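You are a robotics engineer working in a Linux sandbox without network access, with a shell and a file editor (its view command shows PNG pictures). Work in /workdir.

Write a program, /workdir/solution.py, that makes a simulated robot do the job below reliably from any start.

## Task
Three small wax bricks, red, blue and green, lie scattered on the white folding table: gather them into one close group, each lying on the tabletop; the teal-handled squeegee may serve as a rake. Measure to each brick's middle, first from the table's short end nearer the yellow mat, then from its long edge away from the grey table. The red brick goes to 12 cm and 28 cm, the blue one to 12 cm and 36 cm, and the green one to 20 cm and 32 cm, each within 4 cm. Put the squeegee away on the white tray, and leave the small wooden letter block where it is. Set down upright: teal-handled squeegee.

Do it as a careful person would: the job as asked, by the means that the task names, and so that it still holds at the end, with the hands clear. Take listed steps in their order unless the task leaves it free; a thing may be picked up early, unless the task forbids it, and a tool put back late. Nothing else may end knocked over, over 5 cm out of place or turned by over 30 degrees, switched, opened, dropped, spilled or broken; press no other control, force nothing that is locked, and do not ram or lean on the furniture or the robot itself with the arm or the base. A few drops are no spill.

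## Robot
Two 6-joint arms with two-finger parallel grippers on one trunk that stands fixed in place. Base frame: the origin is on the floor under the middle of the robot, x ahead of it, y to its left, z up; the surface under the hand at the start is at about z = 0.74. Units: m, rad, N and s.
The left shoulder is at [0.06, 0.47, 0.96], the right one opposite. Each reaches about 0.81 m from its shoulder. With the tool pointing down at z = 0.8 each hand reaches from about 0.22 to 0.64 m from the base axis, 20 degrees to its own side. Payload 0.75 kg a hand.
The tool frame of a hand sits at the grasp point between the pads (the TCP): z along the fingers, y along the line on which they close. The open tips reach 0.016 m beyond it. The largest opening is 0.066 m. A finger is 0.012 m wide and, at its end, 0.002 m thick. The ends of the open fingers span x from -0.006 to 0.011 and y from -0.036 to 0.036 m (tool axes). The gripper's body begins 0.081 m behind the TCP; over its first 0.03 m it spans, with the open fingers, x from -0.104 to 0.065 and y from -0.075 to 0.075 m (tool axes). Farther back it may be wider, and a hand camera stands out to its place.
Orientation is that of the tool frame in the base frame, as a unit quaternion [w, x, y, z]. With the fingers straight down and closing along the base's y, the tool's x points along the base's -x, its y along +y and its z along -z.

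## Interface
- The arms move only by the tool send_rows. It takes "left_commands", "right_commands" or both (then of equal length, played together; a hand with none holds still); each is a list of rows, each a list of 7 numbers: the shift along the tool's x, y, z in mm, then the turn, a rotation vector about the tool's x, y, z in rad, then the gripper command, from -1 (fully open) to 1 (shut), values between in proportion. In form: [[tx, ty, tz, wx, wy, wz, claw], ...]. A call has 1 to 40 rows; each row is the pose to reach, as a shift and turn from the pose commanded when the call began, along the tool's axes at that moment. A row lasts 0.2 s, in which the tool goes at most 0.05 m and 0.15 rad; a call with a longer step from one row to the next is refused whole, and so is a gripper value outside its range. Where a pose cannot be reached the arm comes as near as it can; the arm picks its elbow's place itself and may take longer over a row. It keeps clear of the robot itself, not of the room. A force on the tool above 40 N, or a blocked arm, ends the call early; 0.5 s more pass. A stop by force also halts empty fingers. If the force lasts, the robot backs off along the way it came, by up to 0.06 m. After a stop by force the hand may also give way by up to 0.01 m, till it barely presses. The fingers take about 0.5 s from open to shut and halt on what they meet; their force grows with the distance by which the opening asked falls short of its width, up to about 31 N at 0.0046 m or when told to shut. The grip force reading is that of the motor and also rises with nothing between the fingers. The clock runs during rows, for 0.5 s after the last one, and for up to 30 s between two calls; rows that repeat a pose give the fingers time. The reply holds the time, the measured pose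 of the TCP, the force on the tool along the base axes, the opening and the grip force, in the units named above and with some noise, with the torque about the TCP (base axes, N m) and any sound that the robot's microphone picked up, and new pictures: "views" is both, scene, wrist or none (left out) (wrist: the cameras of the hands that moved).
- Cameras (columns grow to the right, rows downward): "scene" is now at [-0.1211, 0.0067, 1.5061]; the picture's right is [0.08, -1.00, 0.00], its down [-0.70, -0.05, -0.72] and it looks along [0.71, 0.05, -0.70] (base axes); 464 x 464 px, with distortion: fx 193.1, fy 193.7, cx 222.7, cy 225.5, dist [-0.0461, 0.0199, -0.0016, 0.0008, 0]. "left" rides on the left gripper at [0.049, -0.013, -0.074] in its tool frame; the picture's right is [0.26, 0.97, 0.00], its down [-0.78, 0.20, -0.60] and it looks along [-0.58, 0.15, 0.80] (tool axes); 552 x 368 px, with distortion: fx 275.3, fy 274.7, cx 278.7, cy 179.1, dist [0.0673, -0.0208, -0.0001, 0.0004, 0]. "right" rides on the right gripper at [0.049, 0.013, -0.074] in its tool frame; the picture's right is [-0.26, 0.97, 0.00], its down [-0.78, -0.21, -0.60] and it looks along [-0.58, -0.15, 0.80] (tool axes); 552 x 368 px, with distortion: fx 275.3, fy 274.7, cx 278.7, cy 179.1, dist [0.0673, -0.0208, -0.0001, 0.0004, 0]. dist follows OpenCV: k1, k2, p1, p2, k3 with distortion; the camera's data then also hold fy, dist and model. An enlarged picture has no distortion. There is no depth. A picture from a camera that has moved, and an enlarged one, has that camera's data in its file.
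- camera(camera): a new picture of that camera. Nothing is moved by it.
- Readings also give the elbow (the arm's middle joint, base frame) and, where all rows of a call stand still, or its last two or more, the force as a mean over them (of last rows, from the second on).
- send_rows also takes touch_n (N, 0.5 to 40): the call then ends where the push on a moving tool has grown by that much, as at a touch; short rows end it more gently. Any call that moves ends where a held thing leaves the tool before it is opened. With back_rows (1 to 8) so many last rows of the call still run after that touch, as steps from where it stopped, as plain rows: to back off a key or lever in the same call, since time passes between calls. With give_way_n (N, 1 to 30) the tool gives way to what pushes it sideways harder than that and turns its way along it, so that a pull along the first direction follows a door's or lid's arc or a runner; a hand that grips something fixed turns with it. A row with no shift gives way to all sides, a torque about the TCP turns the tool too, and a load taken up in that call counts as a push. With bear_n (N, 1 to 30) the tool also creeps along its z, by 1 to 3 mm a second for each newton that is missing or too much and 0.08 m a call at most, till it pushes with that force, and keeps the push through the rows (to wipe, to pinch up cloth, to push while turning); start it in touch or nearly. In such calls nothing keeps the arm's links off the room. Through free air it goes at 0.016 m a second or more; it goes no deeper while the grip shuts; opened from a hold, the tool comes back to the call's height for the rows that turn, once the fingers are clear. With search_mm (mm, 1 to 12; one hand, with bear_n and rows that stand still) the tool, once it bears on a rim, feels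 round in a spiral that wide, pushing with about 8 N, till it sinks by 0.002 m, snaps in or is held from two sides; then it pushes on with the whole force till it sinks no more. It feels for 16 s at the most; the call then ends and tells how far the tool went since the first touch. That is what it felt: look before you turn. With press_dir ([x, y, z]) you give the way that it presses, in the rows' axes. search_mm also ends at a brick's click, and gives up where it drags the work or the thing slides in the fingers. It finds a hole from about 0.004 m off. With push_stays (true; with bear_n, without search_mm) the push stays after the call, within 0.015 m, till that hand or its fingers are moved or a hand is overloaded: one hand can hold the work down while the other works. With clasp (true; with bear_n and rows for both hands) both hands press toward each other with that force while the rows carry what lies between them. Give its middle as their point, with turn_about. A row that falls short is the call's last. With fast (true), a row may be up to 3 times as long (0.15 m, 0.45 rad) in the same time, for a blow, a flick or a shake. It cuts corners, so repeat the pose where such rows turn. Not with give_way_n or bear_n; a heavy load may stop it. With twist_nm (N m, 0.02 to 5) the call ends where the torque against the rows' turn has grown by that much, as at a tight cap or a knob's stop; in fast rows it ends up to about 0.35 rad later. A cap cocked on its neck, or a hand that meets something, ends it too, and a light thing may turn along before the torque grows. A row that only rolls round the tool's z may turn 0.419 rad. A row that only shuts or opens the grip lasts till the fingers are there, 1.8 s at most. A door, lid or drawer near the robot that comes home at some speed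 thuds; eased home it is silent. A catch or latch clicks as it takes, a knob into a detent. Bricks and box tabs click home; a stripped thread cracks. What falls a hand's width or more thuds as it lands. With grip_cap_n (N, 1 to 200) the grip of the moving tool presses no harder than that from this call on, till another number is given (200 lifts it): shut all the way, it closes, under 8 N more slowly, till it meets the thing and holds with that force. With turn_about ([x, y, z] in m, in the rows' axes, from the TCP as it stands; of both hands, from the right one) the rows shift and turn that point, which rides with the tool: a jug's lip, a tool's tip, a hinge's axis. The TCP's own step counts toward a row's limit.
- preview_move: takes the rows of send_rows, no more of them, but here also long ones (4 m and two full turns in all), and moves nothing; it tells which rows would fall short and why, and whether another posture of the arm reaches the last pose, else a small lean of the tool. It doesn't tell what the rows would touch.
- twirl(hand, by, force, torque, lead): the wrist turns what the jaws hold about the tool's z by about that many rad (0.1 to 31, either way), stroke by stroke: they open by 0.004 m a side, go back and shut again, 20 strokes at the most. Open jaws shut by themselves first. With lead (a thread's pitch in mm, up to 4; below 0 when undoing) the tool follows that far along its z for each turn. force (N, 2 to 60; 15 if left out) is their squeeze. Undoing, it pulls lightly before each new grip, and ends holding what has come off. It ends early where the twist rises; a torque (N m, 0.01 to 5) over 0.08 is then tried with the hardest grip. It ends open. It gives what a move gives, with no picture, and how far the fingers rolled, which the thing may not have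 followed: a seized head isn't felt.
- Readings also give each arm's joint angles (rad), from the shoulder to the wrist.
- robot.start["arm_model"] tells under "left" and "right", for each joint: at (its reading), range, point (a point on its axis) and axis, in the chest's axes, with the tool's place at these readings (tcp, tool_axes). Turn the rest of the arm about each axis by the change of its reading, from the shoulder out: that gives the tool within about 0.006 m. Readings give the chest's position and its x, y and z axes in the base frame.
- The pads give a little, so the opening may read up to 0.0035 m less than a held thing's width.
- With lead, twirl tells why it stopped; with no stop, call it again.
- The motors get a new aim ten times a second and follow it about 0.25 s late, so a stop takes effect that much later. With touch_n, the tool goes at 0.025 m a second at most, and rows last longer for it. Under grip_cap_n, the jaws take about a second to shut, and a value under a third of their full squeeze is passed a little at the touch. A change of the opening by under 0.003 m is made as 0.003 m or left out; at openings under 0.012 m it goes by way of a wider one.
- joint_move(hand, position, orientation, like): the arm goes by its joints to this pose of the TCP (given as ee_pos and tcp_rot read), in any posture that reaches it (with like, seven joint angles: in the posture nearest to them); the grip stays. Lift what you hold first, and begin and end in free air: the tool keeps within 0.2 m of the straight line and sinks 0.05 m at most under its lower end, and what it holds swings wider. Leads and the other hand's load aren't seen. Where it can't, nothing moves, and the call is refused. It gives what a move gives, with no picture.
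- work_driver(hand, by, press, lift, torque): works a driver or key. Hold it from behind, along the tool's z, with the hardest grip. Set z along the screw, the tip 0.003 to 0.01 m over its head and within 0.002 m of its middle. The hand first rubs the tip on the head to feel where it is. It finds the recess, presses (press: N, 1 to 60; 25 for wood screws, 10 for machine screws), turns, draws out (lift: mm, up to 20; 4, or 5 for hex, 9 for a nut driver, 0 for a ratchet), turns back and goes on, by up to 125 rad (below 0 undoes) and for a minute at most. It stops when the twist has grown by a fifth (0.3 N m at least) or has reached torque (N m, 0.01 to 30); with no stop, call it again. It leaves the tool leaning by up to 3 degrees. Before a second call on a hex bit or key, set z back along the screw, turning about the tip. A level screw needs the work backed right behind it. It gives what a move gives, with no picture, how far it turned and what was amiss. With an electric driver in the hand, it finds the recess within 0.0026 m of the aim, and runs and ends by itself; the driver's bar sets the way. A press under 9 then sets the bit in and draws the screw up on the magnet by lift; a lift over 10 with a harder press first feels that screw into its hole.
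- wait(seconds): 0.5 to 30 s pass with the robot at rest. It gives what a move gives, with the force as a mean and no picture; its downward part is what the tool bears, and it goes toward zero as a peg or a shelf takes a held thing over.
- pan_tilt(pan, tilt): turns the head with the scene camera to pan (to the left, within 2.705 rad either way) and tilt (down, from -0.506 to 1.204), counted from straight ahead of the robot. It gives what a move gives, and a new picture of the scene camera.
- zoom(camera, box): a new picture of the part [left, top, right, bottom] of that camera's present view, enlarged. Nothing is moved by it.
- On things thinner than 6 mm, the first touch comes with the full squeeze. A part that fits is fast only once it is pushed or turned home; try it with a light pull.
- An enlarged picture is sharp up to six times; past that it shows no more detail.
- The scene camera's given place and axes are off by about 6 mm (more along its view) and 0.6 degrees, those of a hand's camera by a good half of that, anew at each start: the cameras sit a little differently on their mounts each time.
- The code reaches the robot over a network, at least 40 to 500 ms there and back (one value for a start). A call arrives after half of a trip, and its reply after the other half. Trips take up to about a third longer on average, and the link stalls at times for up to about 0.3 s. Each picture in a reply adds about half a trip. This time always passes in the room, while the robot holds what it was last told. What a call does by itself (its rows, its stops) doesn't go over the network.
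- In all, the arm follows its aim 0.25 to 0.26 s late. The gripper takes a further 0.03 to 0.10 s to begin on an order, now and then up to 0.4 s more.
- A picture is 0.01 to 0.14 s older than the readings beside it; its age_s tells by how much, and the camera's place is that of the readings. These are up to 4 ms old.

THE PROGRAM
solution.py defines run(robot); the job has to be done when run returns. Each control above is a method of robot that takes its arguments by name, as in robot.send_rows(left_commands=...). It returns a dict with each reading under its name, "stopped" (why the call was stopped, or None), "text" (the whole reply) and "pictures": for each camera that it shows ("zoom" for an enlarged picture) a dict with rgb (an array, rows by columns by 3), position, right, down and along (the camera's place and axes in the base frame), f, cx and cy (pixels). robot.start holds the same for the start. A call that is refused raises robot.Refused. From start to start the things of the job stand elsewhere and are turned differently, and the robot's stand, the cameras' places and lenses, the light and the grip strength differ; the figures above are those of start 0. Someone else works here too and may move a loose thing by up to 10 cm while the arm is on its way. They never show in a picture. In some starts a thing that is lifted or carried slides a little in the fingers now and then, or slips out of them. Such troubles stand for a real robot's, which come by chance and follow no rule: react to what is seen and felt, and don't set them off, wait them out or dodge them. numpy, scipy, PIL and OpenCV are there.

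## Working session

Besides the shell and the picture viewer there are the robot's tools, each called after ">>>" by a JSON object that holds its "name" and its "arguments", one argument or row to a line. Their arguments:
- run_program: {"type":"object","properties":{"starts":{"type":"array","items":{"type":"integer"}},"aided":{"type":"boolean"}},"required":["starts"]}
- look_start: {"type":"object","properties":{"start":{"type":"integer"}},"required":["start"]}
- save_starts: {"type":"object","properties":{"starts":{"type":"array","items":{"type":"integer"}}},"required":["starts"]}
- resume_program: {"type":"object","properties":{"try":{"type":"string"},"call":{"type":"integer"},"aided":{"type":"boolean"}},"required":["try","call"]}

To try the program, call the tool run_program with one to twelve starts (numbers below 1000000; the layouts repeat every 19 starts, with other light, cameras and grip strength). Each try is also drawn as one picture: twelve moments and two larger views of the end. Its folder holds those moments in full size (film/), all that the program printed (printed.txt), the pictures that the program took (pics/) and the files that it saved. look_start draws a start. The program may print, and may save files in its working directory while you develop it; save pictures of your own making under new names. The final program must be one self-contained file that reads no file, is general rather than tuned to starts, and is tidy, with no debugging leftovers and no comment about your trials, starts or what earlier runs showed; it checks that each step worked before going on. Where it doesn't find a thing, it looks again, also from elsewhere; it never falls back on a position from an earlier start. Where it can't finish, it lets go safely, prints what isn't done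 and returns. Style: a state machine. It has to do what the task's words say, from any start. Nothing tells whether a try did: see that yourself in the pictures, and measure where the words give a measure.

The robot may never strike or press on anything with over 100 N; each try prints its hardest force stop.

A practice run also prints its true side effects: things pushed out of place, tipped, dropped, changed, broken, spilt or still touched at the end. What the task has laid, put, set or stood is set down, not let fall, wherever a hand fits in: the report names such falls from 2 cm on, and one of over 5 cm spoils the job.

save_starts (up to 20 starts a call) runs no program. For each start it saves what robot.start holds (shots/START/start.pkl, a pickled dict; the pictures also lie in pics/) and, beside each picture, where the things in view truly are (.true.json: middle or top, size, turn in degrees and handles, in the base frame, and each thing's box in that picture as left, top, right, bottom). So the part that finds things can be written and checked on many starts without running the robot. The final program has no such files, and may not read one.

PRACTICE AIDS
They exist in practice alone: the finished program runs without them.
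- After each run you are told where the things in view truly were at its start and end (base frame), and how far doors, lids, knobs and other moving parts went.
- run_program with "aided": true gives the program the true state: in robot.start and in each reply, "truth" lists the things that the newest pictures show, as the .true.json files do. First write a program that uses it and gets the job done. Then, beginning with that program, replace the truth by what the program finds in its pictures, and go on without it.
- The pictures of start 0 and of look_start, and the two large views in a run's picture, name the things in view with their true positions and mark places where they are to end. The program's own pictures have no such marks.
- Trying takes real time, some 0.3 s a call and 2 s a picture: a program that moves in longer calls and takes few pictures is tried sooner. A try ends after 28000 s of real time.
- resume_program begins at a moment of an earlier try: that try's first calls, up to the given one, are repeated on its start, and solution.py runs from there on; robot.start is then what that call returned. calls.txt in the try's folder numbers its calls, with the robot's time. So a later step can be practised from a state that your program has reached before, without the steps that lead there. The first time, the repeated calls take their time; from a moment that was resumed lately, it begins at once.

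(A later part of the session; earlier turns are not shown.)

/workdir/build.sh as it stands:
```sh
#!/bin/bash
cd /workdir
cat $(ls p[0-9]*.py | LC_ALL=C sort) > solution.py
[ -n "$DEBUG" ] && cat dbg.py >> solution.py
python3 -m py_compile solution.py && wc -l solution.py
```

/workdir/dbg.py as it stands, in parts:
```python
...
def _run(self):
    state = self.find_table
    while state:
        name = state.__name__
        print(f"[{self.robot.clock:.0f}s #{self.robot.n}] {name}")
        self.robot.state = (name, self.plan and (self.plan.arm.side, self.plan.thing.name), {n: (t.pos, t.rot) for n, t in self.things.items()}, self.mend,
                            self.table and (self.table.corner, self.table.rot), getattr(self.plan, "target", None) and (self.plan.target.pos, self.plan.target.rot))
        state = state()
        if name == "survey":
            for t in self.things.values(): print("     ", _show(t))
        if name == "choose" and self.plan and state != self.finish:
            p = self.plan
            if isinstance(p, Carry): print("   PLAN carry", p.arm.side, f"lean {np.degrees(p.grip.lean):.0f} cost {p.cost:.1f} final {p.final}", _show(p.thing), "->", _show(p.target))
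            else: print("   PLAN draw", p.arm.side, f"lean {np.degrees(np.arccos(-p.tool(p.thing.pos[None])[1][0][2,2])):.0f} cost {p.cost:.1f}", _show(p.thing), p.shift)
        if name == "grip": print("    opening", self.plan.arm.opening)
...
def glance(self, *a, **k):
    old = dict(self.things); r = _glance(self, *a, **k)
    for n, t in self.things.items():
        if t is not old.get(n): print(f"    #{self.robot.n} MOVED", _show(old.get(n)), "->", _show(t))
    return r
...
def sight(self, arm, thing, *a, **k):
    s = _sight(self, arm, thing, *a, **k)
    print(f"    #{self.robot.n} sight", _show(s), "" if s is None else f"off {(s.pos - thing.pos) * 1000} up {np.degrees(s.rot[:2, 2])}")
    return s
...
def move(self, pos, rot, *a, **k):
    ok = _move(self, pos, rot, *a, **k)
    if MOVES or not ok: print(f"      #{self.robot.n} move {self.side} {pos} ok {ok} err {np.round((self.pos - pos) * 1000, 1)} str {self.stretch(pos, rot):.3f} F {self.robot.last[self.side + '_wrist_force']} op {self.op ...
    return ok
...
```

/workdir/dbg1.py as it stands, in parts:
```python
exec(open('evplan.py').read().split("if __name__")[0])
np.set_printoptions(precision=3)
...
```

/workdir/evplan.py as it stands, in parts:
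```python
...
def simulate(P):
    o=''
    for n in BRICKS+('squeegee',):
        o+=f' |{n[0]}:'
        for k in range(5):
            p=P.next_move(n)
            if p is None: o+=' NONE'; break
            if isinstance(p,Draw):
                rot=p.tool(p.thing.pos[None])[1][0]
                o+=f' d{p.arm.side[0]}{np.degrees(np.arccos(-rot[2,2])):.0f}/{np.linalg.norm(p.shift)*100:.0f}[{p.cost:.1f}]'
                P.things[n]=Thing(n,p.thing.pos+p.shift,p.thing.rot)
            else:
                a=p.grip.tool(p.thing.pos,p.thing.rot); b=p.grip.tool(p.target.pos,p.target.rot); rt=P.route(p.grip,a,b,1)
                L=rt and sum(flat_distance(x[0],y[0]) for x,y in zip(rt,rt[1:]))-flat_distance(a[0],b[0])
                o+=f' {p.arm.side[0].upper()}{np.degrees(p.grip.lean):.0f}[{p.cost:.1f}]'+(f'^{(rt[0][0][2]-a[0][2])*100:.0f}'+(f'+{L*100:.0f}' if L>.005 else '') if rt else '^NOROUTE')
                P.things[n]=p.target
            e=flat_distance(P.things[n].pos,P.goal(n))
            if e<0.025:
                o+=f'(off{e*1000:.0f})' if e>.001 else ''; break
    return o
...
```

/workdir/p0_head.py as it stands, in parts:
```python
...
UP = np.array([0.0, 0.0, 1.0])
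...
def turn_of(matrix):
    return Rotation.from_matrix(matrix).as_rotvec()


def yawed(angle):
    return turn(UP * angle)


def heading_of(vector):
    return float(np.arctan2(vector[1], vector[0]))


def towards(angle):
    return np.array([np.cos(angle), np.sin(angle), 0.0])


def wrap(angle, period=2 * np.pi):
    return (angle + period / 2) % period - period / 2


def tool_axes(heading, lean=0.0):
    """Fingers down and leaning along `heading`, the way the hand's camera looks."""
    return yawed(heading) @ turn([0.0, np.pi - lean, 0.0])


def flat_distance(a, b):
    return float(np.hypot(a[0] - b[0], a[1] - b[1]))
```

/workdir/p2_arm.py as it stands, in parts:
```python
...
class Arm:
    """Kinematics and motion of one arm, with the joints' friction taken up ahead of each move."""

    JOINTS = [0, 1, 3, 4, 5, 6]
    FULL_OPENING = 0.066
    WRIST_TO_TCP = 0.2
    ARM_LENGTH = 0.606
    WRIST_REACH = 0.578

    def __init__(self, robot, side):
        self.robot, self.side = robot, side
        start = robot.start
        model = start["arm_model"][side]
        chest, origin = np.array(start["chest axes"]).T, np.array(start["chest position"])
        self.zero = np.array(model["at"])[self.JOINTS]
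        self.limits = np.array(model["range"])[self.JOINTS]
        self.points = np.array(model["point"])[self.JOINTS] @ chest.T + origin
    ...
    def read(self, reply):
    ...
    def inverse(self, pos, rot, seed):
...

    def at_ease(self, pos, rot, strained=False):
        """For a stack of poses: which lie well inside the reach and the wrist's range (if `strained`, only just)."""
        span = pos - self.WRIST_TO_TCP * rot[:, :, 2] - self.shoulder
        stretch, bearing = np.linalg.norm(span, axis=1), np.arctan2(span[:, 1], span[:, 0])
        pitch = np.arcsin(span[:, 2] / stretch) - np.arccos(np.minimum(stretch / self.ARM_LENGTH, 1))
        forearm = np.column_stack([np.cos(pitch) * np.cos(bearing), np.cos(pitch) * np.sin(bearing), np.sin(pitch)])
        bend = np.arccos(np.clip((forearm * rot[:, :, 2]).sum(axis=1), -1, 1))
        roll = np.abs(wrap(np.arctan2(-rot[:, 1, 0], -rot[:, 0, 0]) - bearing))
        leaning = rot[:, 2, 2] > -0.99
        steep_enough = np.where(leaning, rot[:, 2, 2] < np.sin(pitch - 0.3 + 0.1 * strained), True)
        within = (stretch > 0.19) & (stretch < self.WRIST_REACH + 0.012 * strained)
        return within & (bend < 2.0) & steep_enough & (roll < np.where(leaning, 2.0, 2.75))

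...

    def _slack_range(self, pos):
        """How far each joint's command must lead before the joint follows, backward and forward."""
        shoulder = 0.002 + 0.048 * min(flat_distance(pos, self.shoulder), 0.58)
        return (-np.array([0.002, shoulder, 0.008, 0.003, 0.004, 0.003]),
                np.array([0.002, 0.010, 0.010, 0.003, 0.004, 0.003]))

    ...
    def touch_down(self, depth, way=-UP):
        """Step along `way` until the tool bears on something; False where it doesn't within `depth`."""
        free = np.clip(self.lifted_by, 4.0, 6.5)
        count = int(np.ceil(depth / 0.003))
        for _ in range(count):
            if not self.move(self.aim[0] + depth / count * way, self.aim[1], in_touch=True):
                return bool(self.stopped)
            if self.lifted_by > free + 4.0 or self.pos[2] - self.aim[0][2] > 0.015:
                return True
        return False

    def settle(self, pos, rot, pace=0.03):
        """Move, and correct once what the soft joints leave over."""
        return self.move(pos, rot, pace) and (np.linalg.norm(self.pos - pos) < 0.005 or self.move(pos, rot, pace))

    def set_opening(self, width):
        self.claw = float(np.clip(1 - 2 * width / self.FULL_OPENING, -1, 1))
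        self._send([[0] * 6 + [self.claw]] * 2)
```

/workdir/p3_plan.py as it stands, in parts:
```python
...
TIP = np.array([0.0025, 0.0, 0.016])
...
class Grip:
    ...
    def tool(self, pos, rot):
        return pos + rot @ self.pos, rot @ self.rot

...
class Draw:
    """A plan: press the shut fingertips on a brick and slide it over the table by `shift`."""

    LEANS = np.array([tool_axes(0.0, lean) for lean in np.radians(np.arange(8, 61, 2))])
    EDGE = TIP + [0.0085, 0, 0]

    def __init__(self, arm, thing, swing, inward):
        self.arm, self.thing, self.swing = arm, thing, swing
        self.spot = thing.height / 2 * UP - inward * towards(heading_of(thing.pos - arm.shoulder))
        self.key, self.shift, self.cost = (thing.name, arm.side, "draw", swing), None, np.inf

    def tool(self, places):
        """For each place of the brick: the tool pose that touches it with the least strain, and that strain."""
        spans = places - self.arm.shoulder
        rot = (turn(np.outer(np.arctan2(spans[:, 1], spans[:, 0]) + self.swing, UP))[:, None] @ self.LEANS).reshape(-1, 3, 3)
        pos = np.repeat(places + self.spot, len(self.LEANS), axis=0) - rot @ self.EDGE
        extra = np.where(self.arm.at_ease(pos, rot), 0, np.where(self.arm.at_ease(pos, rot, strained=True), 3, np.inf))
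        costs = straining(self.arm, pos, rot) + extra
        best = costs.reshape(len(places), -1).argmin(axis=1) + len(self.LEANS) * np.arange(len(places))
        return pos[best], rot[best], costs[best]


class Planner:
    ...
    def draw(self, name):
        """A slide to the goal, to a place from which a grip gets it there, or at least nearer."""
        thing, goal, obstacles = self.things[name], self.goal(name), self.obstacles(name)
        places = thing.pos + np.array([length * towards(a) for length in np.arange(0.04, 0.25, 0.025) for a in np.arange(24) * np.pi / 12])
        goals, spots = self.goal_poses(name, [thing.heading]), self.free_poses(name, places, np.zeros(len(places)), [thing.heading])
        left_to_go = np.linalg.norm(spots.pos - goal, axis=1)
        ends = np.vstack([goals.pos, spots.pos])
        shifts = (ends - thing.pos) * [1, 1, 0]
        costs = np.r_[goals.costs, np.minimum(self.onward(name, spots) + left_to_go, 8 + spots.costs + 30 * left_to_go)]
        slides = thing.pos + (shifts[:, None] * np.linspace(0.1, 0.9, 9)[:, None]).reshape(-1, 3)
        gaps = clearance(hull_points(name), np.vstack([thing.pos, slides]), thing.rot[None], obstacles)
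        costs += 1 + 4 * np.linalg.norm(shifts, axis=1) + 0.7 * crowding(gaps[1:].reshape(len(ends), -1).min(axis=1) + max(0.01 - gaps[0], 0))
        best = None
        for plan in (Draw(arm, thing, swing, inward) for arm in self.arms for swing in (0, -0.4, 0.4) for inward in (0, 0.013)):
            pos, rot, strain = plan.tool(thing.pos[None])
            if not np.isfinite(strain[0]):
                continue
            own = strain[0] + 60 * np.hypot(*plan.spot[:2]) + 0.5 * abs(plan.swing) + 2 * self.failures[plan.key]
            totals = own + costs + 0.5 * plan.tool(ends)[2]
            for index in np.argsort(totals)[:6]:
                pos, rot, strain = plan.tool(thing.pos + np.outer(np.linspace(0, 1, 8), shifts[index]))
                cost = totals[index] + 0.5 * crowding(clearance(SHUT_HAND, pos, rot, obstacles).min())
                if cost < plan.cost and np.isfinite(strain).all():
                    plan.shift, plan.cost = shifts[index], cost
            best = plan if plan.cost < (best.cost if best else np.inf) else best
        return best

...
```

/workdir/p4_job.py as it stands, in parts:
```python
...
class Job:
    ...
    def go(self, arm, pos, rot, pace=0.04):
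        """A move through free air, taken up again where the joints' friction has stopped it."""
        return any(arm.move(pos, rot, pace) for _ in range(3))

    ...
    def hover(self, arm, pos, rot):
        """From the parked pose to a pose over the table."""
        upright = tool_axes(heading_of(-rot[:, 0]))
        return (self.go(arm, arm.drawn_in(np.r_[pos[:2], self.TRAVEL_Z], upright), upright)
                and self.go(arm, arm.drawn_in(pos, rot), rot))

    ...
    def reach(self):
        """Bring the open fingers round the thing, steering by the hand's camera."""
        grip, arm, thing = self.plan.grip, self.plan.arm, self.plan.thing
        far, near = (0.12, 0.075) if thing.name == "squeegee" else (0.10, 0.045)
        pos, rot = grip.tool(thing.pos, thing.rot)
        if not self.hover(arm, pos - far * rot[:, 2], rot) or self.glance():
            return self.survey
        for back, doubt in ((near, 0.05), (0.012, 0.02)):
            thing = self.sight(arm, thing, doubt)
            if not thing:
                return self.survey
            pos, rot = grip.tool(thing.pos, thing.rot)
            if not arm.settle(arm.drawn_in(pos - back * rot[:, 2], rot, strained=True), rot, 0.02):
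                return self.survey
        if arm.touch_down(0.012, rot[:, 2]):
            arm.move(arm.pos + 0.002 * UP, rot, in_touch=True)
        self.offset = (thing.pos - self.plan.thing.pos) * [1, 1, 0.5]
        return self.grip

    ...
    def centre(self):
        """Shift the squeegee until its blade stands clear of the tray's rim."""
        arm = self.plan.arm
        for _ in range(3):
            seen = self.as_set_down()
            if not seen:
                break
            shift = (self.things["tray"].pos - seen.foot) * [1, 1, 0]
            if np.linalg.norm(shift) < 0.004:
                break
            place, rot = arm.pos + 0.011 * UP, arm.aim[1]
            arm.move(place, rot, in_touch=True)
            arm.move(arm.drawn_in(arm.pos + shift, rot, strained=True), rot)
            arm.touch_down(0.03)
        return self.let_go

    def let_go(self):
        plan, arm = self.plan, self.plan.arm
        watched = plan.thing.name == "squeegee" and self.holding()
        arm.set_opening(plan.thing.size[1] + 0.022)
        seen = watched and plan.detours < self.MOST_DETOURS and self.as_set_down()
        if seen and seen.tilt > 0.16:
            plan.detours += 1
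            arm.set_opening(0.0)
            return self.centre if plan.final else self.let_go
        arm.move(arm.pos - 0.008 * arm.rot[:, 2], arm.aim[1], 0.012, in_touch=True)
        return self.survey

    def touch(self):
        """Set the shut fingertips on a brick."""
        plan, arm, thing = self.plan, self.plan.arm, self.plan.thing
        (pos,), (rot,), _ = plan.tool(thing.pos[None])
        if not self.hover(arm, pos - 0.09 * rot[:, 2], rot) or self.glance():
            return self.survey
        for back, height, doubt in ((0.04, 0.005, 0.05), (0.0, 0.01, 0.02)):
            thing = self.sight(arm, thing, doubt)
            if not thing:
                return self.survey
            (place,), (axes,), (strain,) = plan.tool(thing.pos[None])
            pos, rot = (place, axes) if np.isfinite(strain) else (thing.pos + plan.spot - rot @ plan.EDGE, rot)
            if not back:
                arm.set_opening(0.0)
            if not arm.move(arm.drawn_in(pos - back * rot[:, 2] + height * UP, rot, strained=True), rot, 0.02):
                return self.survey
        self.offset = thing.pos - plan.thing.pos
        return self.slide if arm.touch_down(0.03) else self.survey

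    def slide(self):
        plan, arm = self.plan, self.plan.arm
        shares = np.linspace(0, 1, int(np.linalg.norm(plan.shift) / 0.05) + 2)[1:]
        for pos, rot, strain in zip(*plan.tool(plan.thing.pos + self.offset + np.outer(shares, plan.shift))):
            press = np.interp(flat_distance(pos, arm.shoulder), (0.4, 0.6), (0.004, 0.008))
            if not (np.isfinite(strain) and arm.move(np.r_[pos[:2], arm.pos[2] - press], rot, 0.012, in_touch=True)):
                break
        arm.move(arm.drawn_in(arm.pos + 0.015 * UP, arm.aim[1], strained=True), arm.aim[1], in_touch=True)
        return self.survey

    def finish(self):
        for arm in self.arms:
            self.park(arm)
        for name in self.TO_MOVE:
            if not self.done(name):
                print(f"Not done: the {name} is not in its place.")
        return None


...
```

```bash
cd /workdir
python3 - <<'EOF'
s=open('p2_arm.py').read()
a=s.index('    def at_ease'); b=s.index('    def _slack_range')
s=s[:a]+'''    def reach_at(self, rise, strained):
        """How far out the wrist may go at `rise` over the shoulder, with the elbow bent and the shoulder short of its stop."""
        stretch, upper_arm = (0.59, 0.185) if strained else (0.578, 0.23)
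        link = self.ARM_LENGTH / 2
        drop = np.clip(link * np.sin(upper_arm) - rise, 0, link)
        past_elbow = np.where(rise < 0.02, link * np.cos(upper_arm) + np.sqrt(link ** 2 - drop ** 2), np.inf)
        return np.minimum(np.sqrt(stretch ** 2 - rise ** 2), past_elbow)

    def at_ease(self, pos, rot, strained=False):
        """For a stack of poses: which lie well inside the reach and the wrist's range (if `strained`, only just)."""
        span = pos - self.WRIST_TO_TCP * rot[:, :, 2] - self.shoulder
        stretch, bearing = np.linalg.norm(span, axis=1), np.arctan2(span[:, 1], span[:, 0])
        pitch = np.arcsin(span[:, 2] / stretch) - np.arccos(np.minimum(stretch / self.ARM_LENGTH, 1))
        forearm = np.column_stack([np.cos(pitch) * np.cos(bearing), np.cos(pitch) * np.sin(bearing), np.sin(pitch)])
        bend = np.arccos(np.clip((forearm * rot[:, :, 2]).sum(axis=1), -1, 1))
        roll = np.abs(wrap(np.arctan2(-rot[:, 1, 0], -rot[:, 0, 0]) - bearing))
        leaning = rot[:, 2, 2] > -0.99
        steep_enough = np.where(leaning, rot[:, 2, 2] < np.sin(pitch - 0.3 + 0.1 * strained), True)
        within = (stretch > 0.19) & (np.hypot(span[:, 0], span[:, 1]) < self.reach_at(span[:, 2], strained))
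        return within & (bend < 2.0) & steep_enough & (roll < np.where(leaning, 2.0, 2.75))

    def drawn_in(self, pos, rot, strained=False):
        """`pos`, shifted towards the shoulder as far as is needed to keep the arm bent."""
        span = pos - self.WRIST_TO_TCP * rot[:, 2] - self.shoulder
        excess = np.hypot(*span[:2]) - self.reach_at(span[2], strained) + (0.0 if strained else 0.005)
        return pos - max(excess, 0.0) * towards(heading_of(span))

    def posture(self, pos, rot):
        """Joint angles for a pose, elbow up and wrist bent down; None where it is out of reach."""
        if not 0.15 < self.stretch(pos, rot) < 0.595:
            return None
        wrist = pos - self.WRIST_TO_TCP * rot[:, 2]
        swing = wrap(heading_of(wrist - self.shoulder) - heading_of(self.points[4] - self.shoulder))
        seed = self.zero.copy()
        seed[0] += swing * self.axes[0, 2]
        seed[5] += turn_of((yawed(swing) @ self.rot_zero).T @ rot)[2] * (self.axes[5] @ self.rot_zero[:, 2])
        joints = self.inverse(pos, rot, seed)
        joints[[3, 5]] = wrap(joints[[3, 5]])
        inside = np.all(joints > self.limits[:, 0] + 0.01) and np.all(joints < self.limits[:, 1] - 0.01)
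        return joints if inside and joints[4] > 0.08 and abs(joints[3]) < 1.6 else None

'''+s[b:]
s=s.replace("    WRIST_REACH = 0.578\n","")
s=s.replace('''            if not self.move(self.aim[0] + depth / count * way, self.aim[1], in_touch=True):
''','''            pos, rot = self.aim
            if not self.move(self.drawn_in(pos + depth / count * way, rot, strained=True), rot, in_touch=True):
''')
s=s.replace('''    def settle(self''','''    def ease_off(self, lift=0.0):
        """Stop pressing on what the tool touches, and rise by `lift`."""
        self.move(self.drawn_in(self.pos + lift * UP, self.aim[1], strained=True), self.aim[1], in_touch=True)

    def settle(self''')
open('p2_arm.py','w').write(s)

s=open('p3_plan.py').read()
a=s.index('    LEANS = np.array'); b=s.index('    def tool(self, places):')
s=s[:a]+'''    LEANS = np.array([tool_axes(0.0, lean) for lean in np.radians(np.arange(8, 57, 2))])
    EDGE = TIP + [0.0085, 0, 0]

    def __init__(self, arm, thing, swing):
        self.arm, self.thing, self.swing = arm, thing, swing
        self.key, self.spot, self.shift, self.cost = (thing.name, arm.side, "draw", swing), None, None, np.inf

    def aim_at(self, thing):
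        """Choose the spot on the brick's top, near its middle if the arm allows: the tool's pose there, and its cost."""
        outward = towards(heading_of(thing.pos - self.arm.shoulder))
        to_edge = 1 / np.max(np.abs(outward @ thing.rot) / (thing.size / 2))
        inward = np.arange(0, to_edge - 0.004, 0.002)
        spots = thing.height / 2 * UP - np.outer(inward, outward)
        pos, rot, costs = self.tool(thing.pos + spots)
        costs += 60 * inward + 400 * np.maximum(0.016 - (to_edge - inward), 0)
        best = costs.argmin()
        self.spot = spots[best]
        return pos[best], rot[best], costs[best]

'''+s[b:]
s=s.replace('''"""For each place of the brick: the tool pose that touches it with the least strain, and that strain."""''','''"""For each place of the fingertips: the tool pose with the least strain, and that strain."""''')
s=s.replace("np.repeat(places + self.spot, len","np.repeat(places, len")
s=s.replace('''        for plan in (Draw(arm, thing, swing, inward) for arm in self.arms for swing in (0, -0.4, 0.4) for inward in (0, 0.013)):
            pos, rot, strain = plan.tool(thing.pos[None])
            if not np.isfinite(strain[0]):
                continue
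            own = strain[0] + 60 * np.hypot(*plan.spot[:2]) + 0.5 * abs(plan.swing) + 2 * self.failures[plan.key]
            totals = own + costs + 0.5 * plan.tool(ends)[2]
            for index in np.argsort(totals)[:6]:
                pos, rot, strain = plan.tool(thing.pos + np.outer(''','''        for plan in (Draw(arm, thing, swing) for arm in self.arms for swing in (0, -0.4, 0.4)):
            own = plan.aim_at(thing)[2] + 0.5 * abs(plan.swing) + 2 * self.failures[plan.key]
            if not np.isfinite(own):
                continue
            totals = own + costs + 0.5 * plan.tool(ends + plan.spot)[2]
            for index in np.argsort(totals)[:6]:
                pos, rot, strain = plan.tool(thing.pos + plan.spot + np.outer(''')
open('p3_plan.py','w').write(s)

s=open('p4_job.py').read()
a=s.index('    def touch(self):'); b=s.index('    def finish(self):')
s=s[:a]+'''    def touch(self):
        """Set the shut fingertips on a brick, steering by the hand's camera."""
        plan, arm, thing = self.plan, self.plan.arm, self.plan.thing
        way_in = plan.aim_at(thing)[1][:, 2]
        (pos,), (rot,), _ = plan.tool([thing.pos + plan.spot - 0.09 * way_in])
        if not self.hover(arm, pos, rot) or self.glance():
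            return self.survey
        for back, height, doubt in ((0.04, 0.005, 0.05), (0.0, 0.01, 0.02)):
            thing = self.sight(arm, thing, doubt)
            if not thing or not np.isfinite(plan.aim_at(thing)[2]):
                return self.survey
            (pos,), (rot,), _ = plan.tool([thing.pos + plan.spot - back * way_in + height * UP])
            if not back:
                arm.set_opening(0.0)
            if not self.go(arm, arm.drawn_in(pos, rot, strained=True), rot, 0.02):
                return self.survey
        self.offset = thing.pos - plan.thing.pos
        return self.slide if arm.touch_down(0.03) else self.survey

    def slide(self):
        plan, arm = self.plan, self.plan.arm
        shares = np.linspace(0, 1, int(np.linalg.norm(plan.shift) / 0.05) + 2)[1:]
        for pos, rot, strain in zip(*plan.tool(plan.thing.pos + plan.spot + self.offset + np.outer(shares, plan.shift))):
            press = np.interp(flat_distance(pos, arm.shoulder), (0.4, 0.6), (0.004, 0.008))
            if not (np.isfinite(strain) and arm.move(np.r_[pos[:2], arm.pos[2] - press], rot, 0.012, in_touch=True)):
                break
        arm.ease_off(0.015)
        return self.survey

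'''+s[b:]
s=s.replace("            arm.move(arm.pos + 0.002 * UP, rot, in_touch=True)\n","            arm.ease_off(0.002)\n")
s=s.replace('''            place, rot = arm.pos + 0.011 * UP, arm.aim[1]
            arm.move(place, rot, in_touch=True)
            arm.move(arm.drawn_in(arm.pos + shift, rot, strained=True), rot)
''','''            arm.ease_off(0.011)
            arm.move(arm.drawn_in(arm.pos + shift, arm.aim[1], strained=True), arm.aim[1])
''')
s=s.replace('''        arm.set_opening(plan.thing.size[1] + 0.022)
''','''        arm.ease_off()
        arm.set_opening(plan.thing.size[1] + 0.022)
''')
open('p4_job.py','w').write(s)
s=open('p3_plan.py').read()
s=s.replace("        spans = places - self.arm.shoulder\n","        spans = np.array(places) - self.arm.shoulder\n")
open('p3_plan.py','w').write(s)
for f in ('dbg.py','evplan.py'):
    s=open(f).read()
    s=s.replace("p.tool(p.thing.pos[None])[1][0][2,2])):.0f}","p.aim_at(p.thing)[1][2,2])):.0f} inward {1000*np.hypot(*p.spot[:2]):.0f}").replace("rot=p.tool(p.thing.pos[None])[1][0]","rot=p.aim_at(p.thing)[1]")
    open(f,'w').write(s)
EOF
cat >> dbg.py <<'EOF'
EOF
python3 evplan.py; DEBUG=1 ./build.sh
```

```text
 0  |r: dr8/26[2.4] |b: L25[3.5]^3+1 |g: dl40/22[2.9] |s: R12[4.1]^5 L0[2.1]^5 6s
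 1  |r: dr14/4[3.4] R15[0.4]^3+5 |b: L15[3.0]^3+6(off7) |g: L35[2.9]^3(off7) |s: R12[3.0]^3 L24[1.0]^5 5s
 2  |r: dr26/30[3.5] |b: dl32/26[4.3](off7) |g: dr34/16[3.1] |s: R12[3.0]^5 L24[0.8]^5 2s
 3  |r: R15[0.4]^3+2 |b: R15[1.6]^3(off7) |g: dr38/18[3.5](off7) |s: R12[3.1]^5 L24[0.8]^5 1s
 4  |r: R15[0.2]^3 |b: dl44/29[4.7](off7) |g: dr38/16[3.6] |s: R12[11.3]^3 L12[4.2]^5 1s
 5  |r: R15[1.9]^3 |b: dr32/18[3.4](off7) |g: dr28/20[2.6] |s: R12[3.9]^5 L34[1.2]^5 1s
 6  |r: R0[0.1]^3 |b: L35[2.6]^3(off7) |g: R15[0.6]^3 |s: R12[3.0]^5 L24[0.8]^5 2s
 7  |r: R0[0.0]^3 |b: dr16/17[2.9] |g: dr40/26[3.9](off7) |s: R0[2.8]^5 L24[0.9]^5 2s
 8  |r: R15[0.4]^3+6 |b: L35[2.0]^3+3 |g: dr42/30[4.7] |s: R0[2.8]^5 L24[0.8]^5 2s
 9  |r: R0[0.7]^10 |b: dl44/26[5.4](off7) |g: dr44/11[3.4] |s: R24[5.1]^5 L24[1.1]^5 1s
10  |r: R15[0.2]^3 |b: dl44/29[4.7](off7) |g: dr38/17[3.8](off7) |s: R0[5.8]^3 L24[1.6]^5 1s
11  |r: R15[0.3]^3 |b: L25[2.6]^3(off7) |g: R15[0.4]^3 |s: R0[2.9]^5 L24[0.8]^5 2s
12  |r: R0[0.3]^3 |b: dr44/19[2.7] |g: dr14/13[2.4] |s: R12[2.9]^5 L12[1.0]^5 2s
13  |r: R15[0.3]^3 |b: dl24/7[5.3] L25[2.3]^3+2(off7) |g: dr42/27[3.7] |s: R0[3.3]^3+12 L24[1.0]^5 2s
14  |r: dr24/12[6.6] R25[1.5]^5+5 |b: dl38/19[4.0](off7) |g: dr8/11[2.6] |s: R24[5.9]^5 L24[1.2]^5 2s
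15  |r: dr8/19[2.3] |b: L25[5.0]^5 |g: R25[2.0]^3 |s: R0[2.9]^3+3 R24[0.7]^5 2s
16  |r: R15[0.3]^3 |b: L25[0.8]^3 |g: dr40/16[2.8] |s: R0[4.7]^5 L24[0.7]^5 1s
17  |r: R15[2.2]^3 |b: L25[2.3]^3(off7) |g: R35[3.3]^3 |s: R12[3.1]^5 L12[1.0]^5 5s
18  |r: R0[0.1]^3 |b: dl40/36[5.6] |g: dr38/29[4.0](off7) |s: R0[2.7]^3 R24[0.7]^5 2s
1328 solution.py
```

```bash
cd /workdir && python3 - <<'EOF'
s=open('p2_arm.py').read()
s=s.replace('''        past_elbow = np.where(rise < 0.02, link * np.cos(upper_arm) + np.sqrt(link ** 2 - drop ** 2), np.inf)
        return np.minimum(np.sqrt(stretch ** 2 - rise ** 2), past_elbow)''','''        return np.minimum(np.sqrt(stretch ** 2 - rise ** 2), link * np.cos(upper_arm) + np.sqrt(link ** 2 - drop ** 2))''')
open('p2_arm.py','w').write(s)
EOF
DEBUG=1 ./build.sh
```

```text
1327 solution.py
```

>>> {"name": "run_program", "arguments": {
  "starts": [61,67,68,69,70,71,72,73,74,75],
  "aided": true
}}

```text
start 61: the program ran to its end; ended at 322 s after 263 calls; force stops 0; side effects: none; picture: runs/014_start61/film.png
truly, at the start (base frame, m): encaustic wax cake middle [0.595, -0.059, 0.749], turned 73.0 degrees; white folding table top [1.19, 0.1, 0.74], turned -180.0 degrees; encaustic wax cake middle [0.53, -0.153, 0.749], turned 166.0 degrees; encaustic wax cake middle [0.68, 0.16, 0.749], turned -68.0 degrees; teal-handled squeegee middle [0.393, -0.217, 0.775], turned 84.0 degrees; gesso tray middle [0.419, 0.294, 0.749], turned -144.0 degrees
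truly, at the end (base frame, m): encaustic wax cake middle [0.485, 0.042, 0.749], turned 89.0 degrees; white folding table top [1.19, 0.1, 0.74], turned -180.0 degrees; encaustic wax cake middle [0.399, 0.017, 0.749], turned 179.0 degrees; encaustic wax cake middle [0.402, 0.11, 0.749], turned -89.0 degrees; teal-handled squeegee middle [0.423, 0.294, 0.787], turned 157.0 degrees; gesso tray middle [0.419, 0.294, 0.749], turned -144.0 degrees; paint jar lid middle [0.577, 0.605, 0.9], turned 114.0 degrees; paint jar middle [0.577, 0.605, 0.865], turned 114.0 degrees; paint jar lid middle [0.578, 0.605, 0.817], turned 105.0 degrees; paint jar lid middle [0.669, 0.538, 0.9], turned 114.0 degrees; paint jar middle [0.578, 0.605, 0.782], turned 105.0 degrees; paint jar middle [0.669, 0.538, 0.865], turned 114.0 degrees; paint jar lid middle [0.67, 0.538, 0.817], turned 105.0 degrees; paint jar middle [0.67, 0.538, 0.782], turned 105.0 degrees; paint jar lid middle [0.702, 0.652, 0.9], turned 114.0 degrees; paint jar lid middle [0.52, 0.8, 0.809], turned 160.0 degrees
attempts {'red': 1, 'blue': 1, 'green': 2, 'squeegee': 3}     #135 SLID 27 grip [ 3.322 -0.524 36.036]

start 67: the program ran to its end; ended at 255 s after 232 calls; force stops 0; side effects: none; picture: runs/014_start67/film.png
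truly, at the start (base frame, m): encaustic wax cake middle [0.599, -0.064, 0.749], turned 17.0 degrees; white folding table top [1.14, 0.05, 0.74], turned 180.0 degrees; encaustic wax cake middle [0.548, -0.191, 0.749], turned 107.0 degrees; encaustic wax cake middle [0.638, 0.077, 0.749], turned 38.0 degrees; teal-handled squeegee middle [0.332, -0.252, 0.775], turned 53.0 degrees; gesso tray middle [0.394, 0.225, 0.749], turned 158.0 degrees; wood type letter A middle [0.63, -0.161, 0.751], turned 180.0 degrees
truly, at the end (base frame, m): encaustic wax cake middle [0.435, -0.001, 0.749], turned 27.0 degrees; white folding table top [1.14, 0.05, 0.74], turned 180.0 degrees; encaustic wax cake middle [0.344, -0.032, 0.749], turned 90.0 degrees; encaustic wax cake middle [0.346, 0.054, 0.749], turned 15.0 degrees; teal-handled squeegee middle [0.394, 0.229, 0.787], turned -142.0 degrees; gesso tray middle [0.396, 0.226, 0.749], turned 158.0 degrees; paint jar lid middle [0.527, 0.555, 0.9], turned 114.0 degrees; paint jar middle [0.527, 0.555, 0.865], turned 114.0 degrees; paint jar lid middle [0.528, 0.555, 0.817], turned 105.0 degrees; paint jar lid middle [0.619, 0.488, 0.9], turned 114.0 degrees; paint jar middle [0.528, 0.555, 0.782], turned 105.0 degrees; paint jar middle [0.619, 0.488, 0.865], turned 114.0 degrees; paint jar lid middle [0.62, 0.488, 0.817], turned 105.0 degrees; paint jar lid middle [0.652, 0.602, 0.9], turned 114.0 degrees; paint jar middle [0.62, 0.488, 0.782], turned 105.0 degrees; paint jar lid middle [0.47, 0.75, 0.809], turned 160.0 degrees
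attempts {'red': 1, 'blue': 1, 'green': 1, 'squeegee': 3}     #148 SLID 25 grip [-3.888  1.636 42.498]

start 68: the program ran to its end; ended at 246 s after 200 calls; force stops 0; side effects: none; picture: runs/014_start68/film.png
truly, at the start (base frame, m): encaustic wax cake middle [0.554, -0.214, 0.749], turned -123.0 degrees; white folding table top [1.14, -0.1, 0.74], turned -180.0 degrees; encaustic wax cake middle [0.619, -0.321, 0.749], turned -34.0 degrees; encaustic wax cake middle [0.529, 0.119, 0.749], turned -169.0 degrees; teal-handled squeegee middle [0.42, -0.425, 0.775], turned -51.0 degrees; gesso tray middle [0.381, 0.185, 0.749], turned 127.0 degrees; paint jar lid middle [0.619, 0.338, 0.9], turned 114.0 degrees; paint jar lid middle [0.527, 0.405, 0.9], turned 114.0 degrees; paint jar middle [0.619, 0.338, 0.865], turned 114.0 degrees; paint jar middle [0.527, 0.405, 0.865], turned 114.0 degrees; paint jar lid middle [0.62, 0.338, 0.817], turned 105.0 degrees; paint jar lid middle [0.528, 0.405, 0.817], turned 105.0 degrees; paint jar middle [0.62, 0.338, 0.782], turned 105.0 degrees; paint jar middle [0.528, 0.405, 0.782], turned 105.0 degrees; wood type letter A middle [0.735, -0.28, 0.751], turned -180.0 degrees
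truly, at the end (base frame, m): encaustic wax cake middle [0.425, -0.144, 0.749], turned -104.0 degrees; white folding table top [1.14, -0.1, 0.74], turned -180.0 degrees; encaustic wax cake middle [0.339, -0.187, 0.749], turned 1.0 degrees; encaustic wax cake middle [0.348, -0.108, 0.749], turned -178.0 degrees; teal-handled squeegee middle [0.381, 0.191, 0.787], turned -108.0 degrees; gesso tray middle [0.381, 0.185, 0.749], turned 127.0 degrees; paint jar lid middle [0.527, 0.405, 0.9], turned 114.0 degrees; paint jar middle [0.527, 0.405, 0.865], turned 114.0 degrees; paint jar lid middle [0.47, 0.6, 0.809], turned 160.0 degrees; paint jar lid middle [0.528, 0.405, 0.817], turned 105.0 degrees; paint jar middle [0.47, 0.6, 0.778], turned 160.0 degrees; paint jar middle [0.528, 0.405, 0.782], turned 105.0 degrees; paint jar lid middle [0.619, 0.338, 0.9], turned 114.0 degrees; paint jar lid middle [0.652, 0.452, 0.9], turned 114.0 degrees; paint jar middle [0.619, 0.338, 0.865], turned 114.0 degrees; paint jar middle [0.652, 0.452, 0.865], turned 114.0 degrees
attempts {'red': 1, 'blue': 1, 'green': 1, 'squeegee': 2}

start 69: the program ran to its end; ended at 215 s after 190 calls; force stops 0; side effects: none; picture: runs/014_start69/film.png
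truly, at the start (base frame, m): encaustic wax cake middle [0.579, -0.187, 0.749], turned -174.0 degrees; white folding table top [1.19, -0.05, 0.74], turned 180.0 degrees; encaustic wax cake middle [0.445, -0.315, 0.749], turned -93.0 degrees; encaustic wax cake middle [0.585, -0.018, 0.749], turned 95.0 degrees; teal-handled squeegee middle [0.351, -0.267, 0.775], turned 92.0 degrees; gesso tray middle [0.359, 0.205, 0.749], turned 157.0 degrees; wood type letter A middle [0.637, -0.23, 0.751], turned 180.0 degrees
truly, at the end (base frame, m): encaustic wax cake middle [0.49, -0.104, 0.749], turned -162.0 degrees; white folding table top [1.19, -0.05, 0.74], turned 180.0 degrees; encaustic wax cake middle [0.4, -0.138, 0.749], turned -79.0 degrees; encaustic wax cake middle [0.401, -0.062, 0.749], turned 104.0 degrees; teal-handled squeegee middle [0.36, 0.209, 0.787], turned 35.0 degrees; gesso tray middle [0.359, 0.205, 0.749], turned 157.0 degrees; paint jar lid middle [0.577, 0.455, 0.9], turned 114.0 degrees; paint jar middle [0.577, 0.455, 0.865], turned 114.0 degrees; paint jar lid middle [0.578, 0.455, 0.817], turned 105.0 degrees; paint jar lid middle [0.52, 0.65, 0.809], turned 160.0 degrees; paint jar middle [0.578, 0.455, 0.782], turned 105.0 degrees; paint jar middle [0.52, 0.65, 0.778], turned 160.0 degrees; paint jar lid middle [0.669, 0.388, 0.9], turned 114.0 degrees; paint jar middle [0.669, 0.388, 0.865], turned 114.0 degrees; paint jar lid middle [0.702, 0.502, 0.9], turned 114.0 degrees; paint jar lid middle [0.67, 0.388, 0.817], turned 105.0 degrees
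attempts {'red': 1, 'blue': 1, 'green': 1, 'squeegee': 2}

start 70: the program ran to its end; ended at 297 s after 274 calls; force stops 0; side effects: none; picture: runs/014_start70/film.png
truly, at the start (base frame, m): encaustic wax cake middle [0.652, -0.122, 0.749], turned 153.0 degrees; white folding table top [1.09, -0.1, 0.74], turned -180.0 degrees; encaustic wax cake middle [0.628, -0.394, 0.749], turned -43.0 degrees; encaustic wax cake middle [0.577, 0.12, 0.749], turned 134.0 degrees; teal-handled squeegee middle [0.288, -0.405, 0.775], turned 74.0 degrees; gesso tray middle [0.337, 0.106, 0.749], turned -120.0 degrees; paint jar lid middle [0.569, 0.338, 0.9], turned 114.0 degrees; paint jar middle [0.569, 0.338, 0.865], turned 114.0 degrees; paint jar lid middle [0.477, 0.405, 0.9], turned 114.0 degrees; paint jar lid middle [0.57, 0.338, 0.817], turned 105.0 degrees; paint jar middle [0.477, 0.405, 0.865], turned 114.0 degrees; paint jar lid middle [0.478, 0.405, 0.817], turned 105.0 degrees; paint jar middle [0.57, 0.338, 0.782], turned 105.0 degrees; paint jar middle [0.478, 0.405, 0.782], turned 105.0 degrees; wood type letter A middle [0.722, -0.28, 0.751], turned -180.0 degrees
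truly, at the end (base frame, m): encaustic wax cake middle [0.376, -0.158, 0.749], turned 175.0 degrees; white folding table top [1.09, -0.1, 0.74], turned -180.0 degrees; encaustic wax cake middle [0.294, -0.19, 0.749], turned 18.0 degrees; encaustic wax cake middle [0.29, -0.113, 0.749], turned -178.0 degrees; teal-handled squeegee middle [0.339, 0.105, 0.787], turned 176.0 degrees; gesso tray middle [0.339, 0.106, 0.749], turned -120.0 degrees; paint jar lid middle [0.477, 0.405, 0.9], turned 114.0 degrees; paint jar middle [0.477, 0.405, 0.865], turned 114.0 degrees; paint jar lid middle [0.478, 0.405, 0.817], turned 105.0 degrees; paint jar lid middle [0.42, 0.6, 0.809], turned 160.0 degrees; paint jar middle [0.478, 0.405, 0.782], turned 105.0 degrees; paint jar middle [0.42, 0.6, 0.778], turned 160.0 degrees; paint jar lid middle [0.602, 0.452, 0.9], turned 114.0 degrees; paint jar lid middle [0.569, 0.338, 0.9], turned 114.0 degrees; paint jar middle [0.602, 0.452, 0.865], turned 114.0 degrees; paint jar middle [0.569, 0.338, 0.865], turned 114.0 degrees
attempts {'red': 1, 'blue': 2, 'green': 2, 'squeegee': 3}     #203 SLID 41 grip [-5.483  0.337 55.95 ]

start 71: the program ran to its end; ended at 260 s after 246 calls; force stops 0; side effects: none; picture: runs/014_start71/film.png
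truly, at the start (base frame, m): encaustic wax cake middle [0.52, -0.155, 0.749], turned 143.0 degrees; white folding table top [1.19, 0.0, 0.74], turned 180.0 degrees; encaustic wax cake middle [0.61, -0.168, 0.749], turned 163.0 degrees; encaustic wax cake middle [0.581, 0.047, 0.749], turned -3.0 degrees; teal-handled squeegee middle [0.484, -0.246, 0.775], turned -168.0 degrees; gesso tray middle [0.393, 0.228, 0.749], turned -180.0 degrees; wood type letter A middle [0.68, -0.217, 0.751], turned 180.0 degrees
truly, at the end (base frame, m): encaustic wax cake middle [0.486, -0.057, 0.749], turned 154.0 degrees; white folding table top [1.19, 0.0, 0.74], turned 180.0 degrees; encaustic wax cake middle [0.4, -0.097, 0.749], turned 162.0 degrees; encaustic wax cake middle [0.405, -0.01, 0.749], turned -19.0 degrees; teal-handled squeegee middle [0.394, 0.23, 0.787], turned -125.0 degrees; gesso tray middle [0.393, 0.228, 0.749], turned -180.0 degrees; paint jar lid middle [0.577, 0.505, 0.9], turned 114.0 degrees; paint jar middle [0.577, 0.505, 0.865], turned 114.0 degrees; paint jar lid middle [0.578, 0.505, 0.817], turned 105.0 degrees; paint jar middle [0.578, 0.505, 0.782], turned 105.0 degrees; paint jar lid middle [0.669, 0.438, 0.9], turned 114.0 degrees; paint jar lid middle [0.52, 0.7, 0.809], turned 160.0 degrees; paint jar middle [0.669, 0.438, 0.865], turned 114.0 degrees; paint jar middle [0.52, 0.7, 0.778], turned 160.0 degrees; paint jar lid middle [0.67, 0.438, 0.817], turned 105.0 degrees; paint jar lid middle [0.702, 0.552, 0.9], turned 114.0 degrees
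attempts {'blue': 1, 'green': 1, 'squeegee': 3, 'red': 3}

start 72: the program ran to its end; ended at 199 s after 186 calls; force stops 0; side effects: none; picture: runs/014_start72/film.png
truly, at the start (base frame, m): encaustic wax cake middle [0.572, -0.148, 0.749], turned -9.0 degrees; white folding table top [1.14, -0.1, 0.74], turned 180.0 degrees; encaustic wax cake middle [0.522, -0.262, 0.749], turned -15.0 degrees; encaustic wax cake middle [0.513, 0.006, 0.749], turned -139.0 degrees; teal-handled squeegee middle [0.29, -0.298, 0.775], turned -149.0 degrees; gesso tray middle [0.363, 0.045, 0.749], turned 24.0 degrees; wood type letter A middle [0.586, -0.28, 0.751], turned 180.0 degrees; paint jar lid middle [0.619, 0.338, 0.9], turned 114.0 degrees; paint jar lid middle [0.527, 0.405, 0.9], turned 114.0 degrees; paint jar middle [0.619, 0.338, 0.865], turned 114.0 degrees; paint jar middle [0.527, 0.405, 0.865], turned 114.0 degrees; paint jar lid middle [0.528, 0.405, 0.817], turned 105.0 degrees; paint jar lid middle [0.62, 0.338, 0.817], turned 105.0 degrees; paint jar middle [0.528, 0.405, 0.782], turned 105.0 degrees; paint jar middle [0.62, 0.338, 0.782], turned 105.0 degrees
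truly, at the end (base frame, m): encaustic wax cake middle [0.409, -0.138, 0.749], turned -104.0 degrees; white folding table top [1.14, -0.1, 0.74], turned 180.0 degrees; encaustic wax cake middle [0.343, -0.189, 0.749], turned 6.0 degrees; encaustic wax cake middle [0.349, -0.115, 0.749], turned -179.0 degrees; teal-handled squeegee middle [0.365, 0.043, 0.787], turned -99.0 degrees; gesso tray middle [0.363, 0.045, 0.749], turned 24.0 degrees; paint jar lid middle [0.527, 0.405, 0.9], turned 114.0 degrees; paint jar middle [0.527, 0.405, 0.865], turned 114.0 degrees; paint jar lid middle [0.47, 0.6, 0.809], turned 160.0 degrees; paint jar lid middle [0.528, 0.405, 0.817], turned 105.0 degrees; paint jar middle [0.47, 0.6, 0.778], turned 160.0 degrees; paint jar middle [0.528, 0.405, 0.782], turned 105.0 degrees; paint jar lid middle [0.619, 0.338, 0.9], turned 114.0 degrees; paint jar lid middle [0.652, 0.452, 0.9], turned 114.0 degrees; paint jar middle [0.619, 0.338, 0.865], turned 114.0 degrees; paint jar middle [0.652, 0.452, 0.865], turned 114.0 degrees
attempts {'red': 1, 'blue': 1, 'green': 1, 'squeegee': 2} Not done: the green is not in its place.

start 73: the program ran to its end; ended at 352 s after 245 calls; force stops 0; side effects: none; picture: runs/014_start73/film.png
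truly, at the start (base frame, m): encaustic wax cake middle [0.565, -0.019, 0.749], turned -158.0 degrees; white folding table top [1.14, -0.05, 0.74], turned 180.0 degrees; encaustic wax cake middle [0.534, -0.178, 0.749], turned -134.0 degrees; encaustic wax cake middle [0.557, 0.109, 0.749], turned -121.0 degrees; teal-handled squeegee middle [0.304, -0.38, 0.775], turned 44.0 degrees; gesso tray middle [0.382, 0.163, 0.749], turned -132.0 degrees; wood type letter A middle [0.63, -0.267, 0.751], turned 180.0 degrees; paint jar lid middle [0.619, 0.388, 0.9], turned 114.0 degrees; paint jar lid middle [0.527, 0.455, 0.9], turned 114.0 degrees; paint jar middle [0.619, 0.388, 0.865], turned 114.0 degrees
truly, at the end (base frame, m): encaustic wax cake middle [0.434, -0.102, 0.749], turned -155.0 degrees; white folding table top [1.14, -0.05, 0.74], turned 180.0 degrees; encaustic wax cake middle [0.349, -0.14, 0.749], turned -91.0 degrees; encaustic wax cake middle [0.35, -0.067, 0.749], turned 179.0 degrees; teal-handled squeegee middle [0.385, 0.162, 0.787], turned -10.0 degrees; gesso tray middle [0.383, 0.163, 0.749], turned -133.0 degrees; paint jar lid middle [0.527, 0.455, 0.9], turned 114.0 degrees; paint jar middle [0.527, 0.455, 0.865], turned 114.0 degrees; paint jar lid middle [0.528, 0.455, 0.817], turned 105.0 degrees; paint jar middle [0.528, 0.455, 0.782], turned 105.0 degrees; paint jar lid middle [0.47, 0.65, 0.809], turned 160.0 degrees; paint jar lid middle [0.619, 0.388, 0.9], turned 114.0 degrees; paint jar middle [0.47, 0.65, 0.778], turned 160.0 degrees; paint jar middle [0.619, 0.388, 0.865], turned 114.0 degrees; paint jar lid middle [0.652, 0.502, 0.9], turned 114.0 degrees; paint jar middle [0.652, 0.502, 0.865], turned 114.0 degrees
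attempts {'red': 4, 'blue': 1, 'green': 1, 'squeegee': 2}    #31 STOPPED stopped in row 6 (right hand): the held thing left the tool;
    #48 SLID 13 grip [ 5.845 -0.031 22.616]
   #50 STOPPED stopped in row 1 (right hand): the held thing left the tool;

start 74: the program ran to its end; ended at 205 s after 194 calls; force stops 0; side effects: none; picture: runs/014_start74/film.png
truly, at the start (base frame, m): encaustic wax cake middle [0.607, -0.07, 0.749], turned 149.0 degrees; white folding table top [1.09, -0.05, 0.74], turned -180.0 degrees; encaustic wax cake middle [0.579, -0.255, 0.749], turned 170.0 degrees; encaustic wax cake middle [0.443, -0.021, 0.749], turned -105.0 degrees; teal-handled squeegee middle [0.361, -0.321, 0.775], turned 130.0 degrees; gesso tray middle [0.406, 0.19, 0.749], turned -88.0 degrees; wood type letter A middle [0.653, -0.23, 0.751], turned -180.0 degrees; paint jar lid middle [0.569, 0.388, 0.9], turned 114.0 degrees; paint jar middle [0.569, 0.388, 0.865], turned 114.0 degrees; paint jar lid middle [0.57, 0.388, 0.817], turned 105.0 degrees
truly, at the end (base frame, m): encaustic wax cake middle [0.376, -0.105, 0.749], turned 163.0 degrees; white folding table top [1.09, -0.05, 0.74], turned -180.0 degrees; encaustic wax cake middle [0.297, -0.141, 0.749], turned -158.0 degrees; encaustic wax cake middle [0.298, -0.062, 0.749], turned -179.0 degrees; teal-handled squeegee middle [0.403, 0.198, 0.787], turned -146.0 degrees; gesso tray middle [0.406, 0.19, 0.749], turned -88.0 degrees; paint jar lid middle [0.477, 0.455, 0.9], turned 114.0 degrees; paint jar middle [0.477, 0.455, 0.865], turned 114.0 degrees; paint jar lid middle [0.478, 0.455, 0.817], turned 105.0 degrees; paint jar lid middle [0.569, 0.388,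 0.9], turned 114.0 degrees; paint jar middle [0.478, 0.455, 0.782], turned 105.0 degrees; paint jar lid middle [0.42, 0.65, 0.809], turned 160.0 degrees; paint jar lid middle [0.602, 0.502, 0.9], turned 114.0 degrees; paint jar middle [0.569, 0.388, 0.865], turned 114.0 degrees; paint jar middle [0.602, 0.502, 0.865], turned 114.0 degrees; paint jar middle [0.42, 0.65, 0.778], turned 160.0 degrees
attempts {'red': 1, 'blue': 1, 'green': 1, 'squeegee': 2}

start 75: the program ran to its end; ended at 278 s after 167 calls; force stops 0; side effects: none; picture: runs/014_start75/film.png
truly, at the start (base frame, m): encaustic wax cake middle [0.67, -0.185, 0.749], turned -47.0 degrees; white folding table top [1.09, -0.1, 0.74], turned 180.0 degrees; encaustic wax cake middle [0.469, -0.259, 0.749], turned -167.0 degrees; encaustic wax cake middle [0.611, 0.07, 0.749], turned 99.0 degrees; teal-handled squeegee middle [0.329, -0.333, 0.775], turned -111.0 degrees; gesso tray middle [0.357, 0.071, 0.749], turned 25.0 degrees; paint jar lid middle [0.569, 0.338, 0.9], turned 114.0 degrees; wood type letter A middle [0.625, -0.28, 0.751], turned 180.0 degrees; paint jar middle [0.569, 0.338, 0.865], turned 114.0 degrees; paint jar lid middle [0.477, 0.405, 0.9], turned 114.0 degrees; paint jar lid middle [0.57, 0.338, 0.817], turned 105.0 degrees; paint jar middle [0.477, 0.405, 0.865], turned 114.0 degrees; paint jar middle [0.57, 0.338, 0.782], turned 105.0 degrees; paint jar lid middle [0.478, 0.405, 0.817], turned 105.0 degrees
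truly, at the end (base frame, m): encaustic wax cake middle [0.383, -0.156, 0.749], turned -28.0 degrees; white folding table top [1.09, -0.1, 0.74], turned 180.0 degrees; encaustic wax cake middle [0.283, -0.186, 0.749], turned -178.0 degrees; encaustic wax cake middle [0.314, -0.105, 0.749], turned 69.0 degrees; teal-handled squeegee middle [0.356, 0.072, 0.787], turned -100.0 degrees; gesso tray middle [0.359, 0.074, 0.749], turned 25.0 degrees; paint jar lid middle [0.477, 0.405, 0.9], turned 114.0 degrees; paint jar middle [0.477, 0.405, 0.865], turned 114.0 degrees; paint jar lid middle [0.478, 0.405, 0.817], turned 105.0 degrees; paint jar lid middle [0.42, 0.6, 0.809], turned 160.0 degrees; paint jar middle [0.478, 0.405, 0.782], turned 105.0 degrees; paint jar middle [0.42, 0.6, 0.778], turned 160.0 degrees; paint jar lid middle [0.602, 0.452, 0.9], turned 114.0 degrees; paint jar lid middle [0.569, 0.338, 0.9], turned 114.0 degrees; paint jar middle [0.602, 0.452, 0.865], turned 114.0 degrees; paint jar middle [0.569, 0.338, 0.865], turned 114.0 degrees
attempts {'red': 2, 'blue': 1, 'green': 1, 'squeegee': 1}
```

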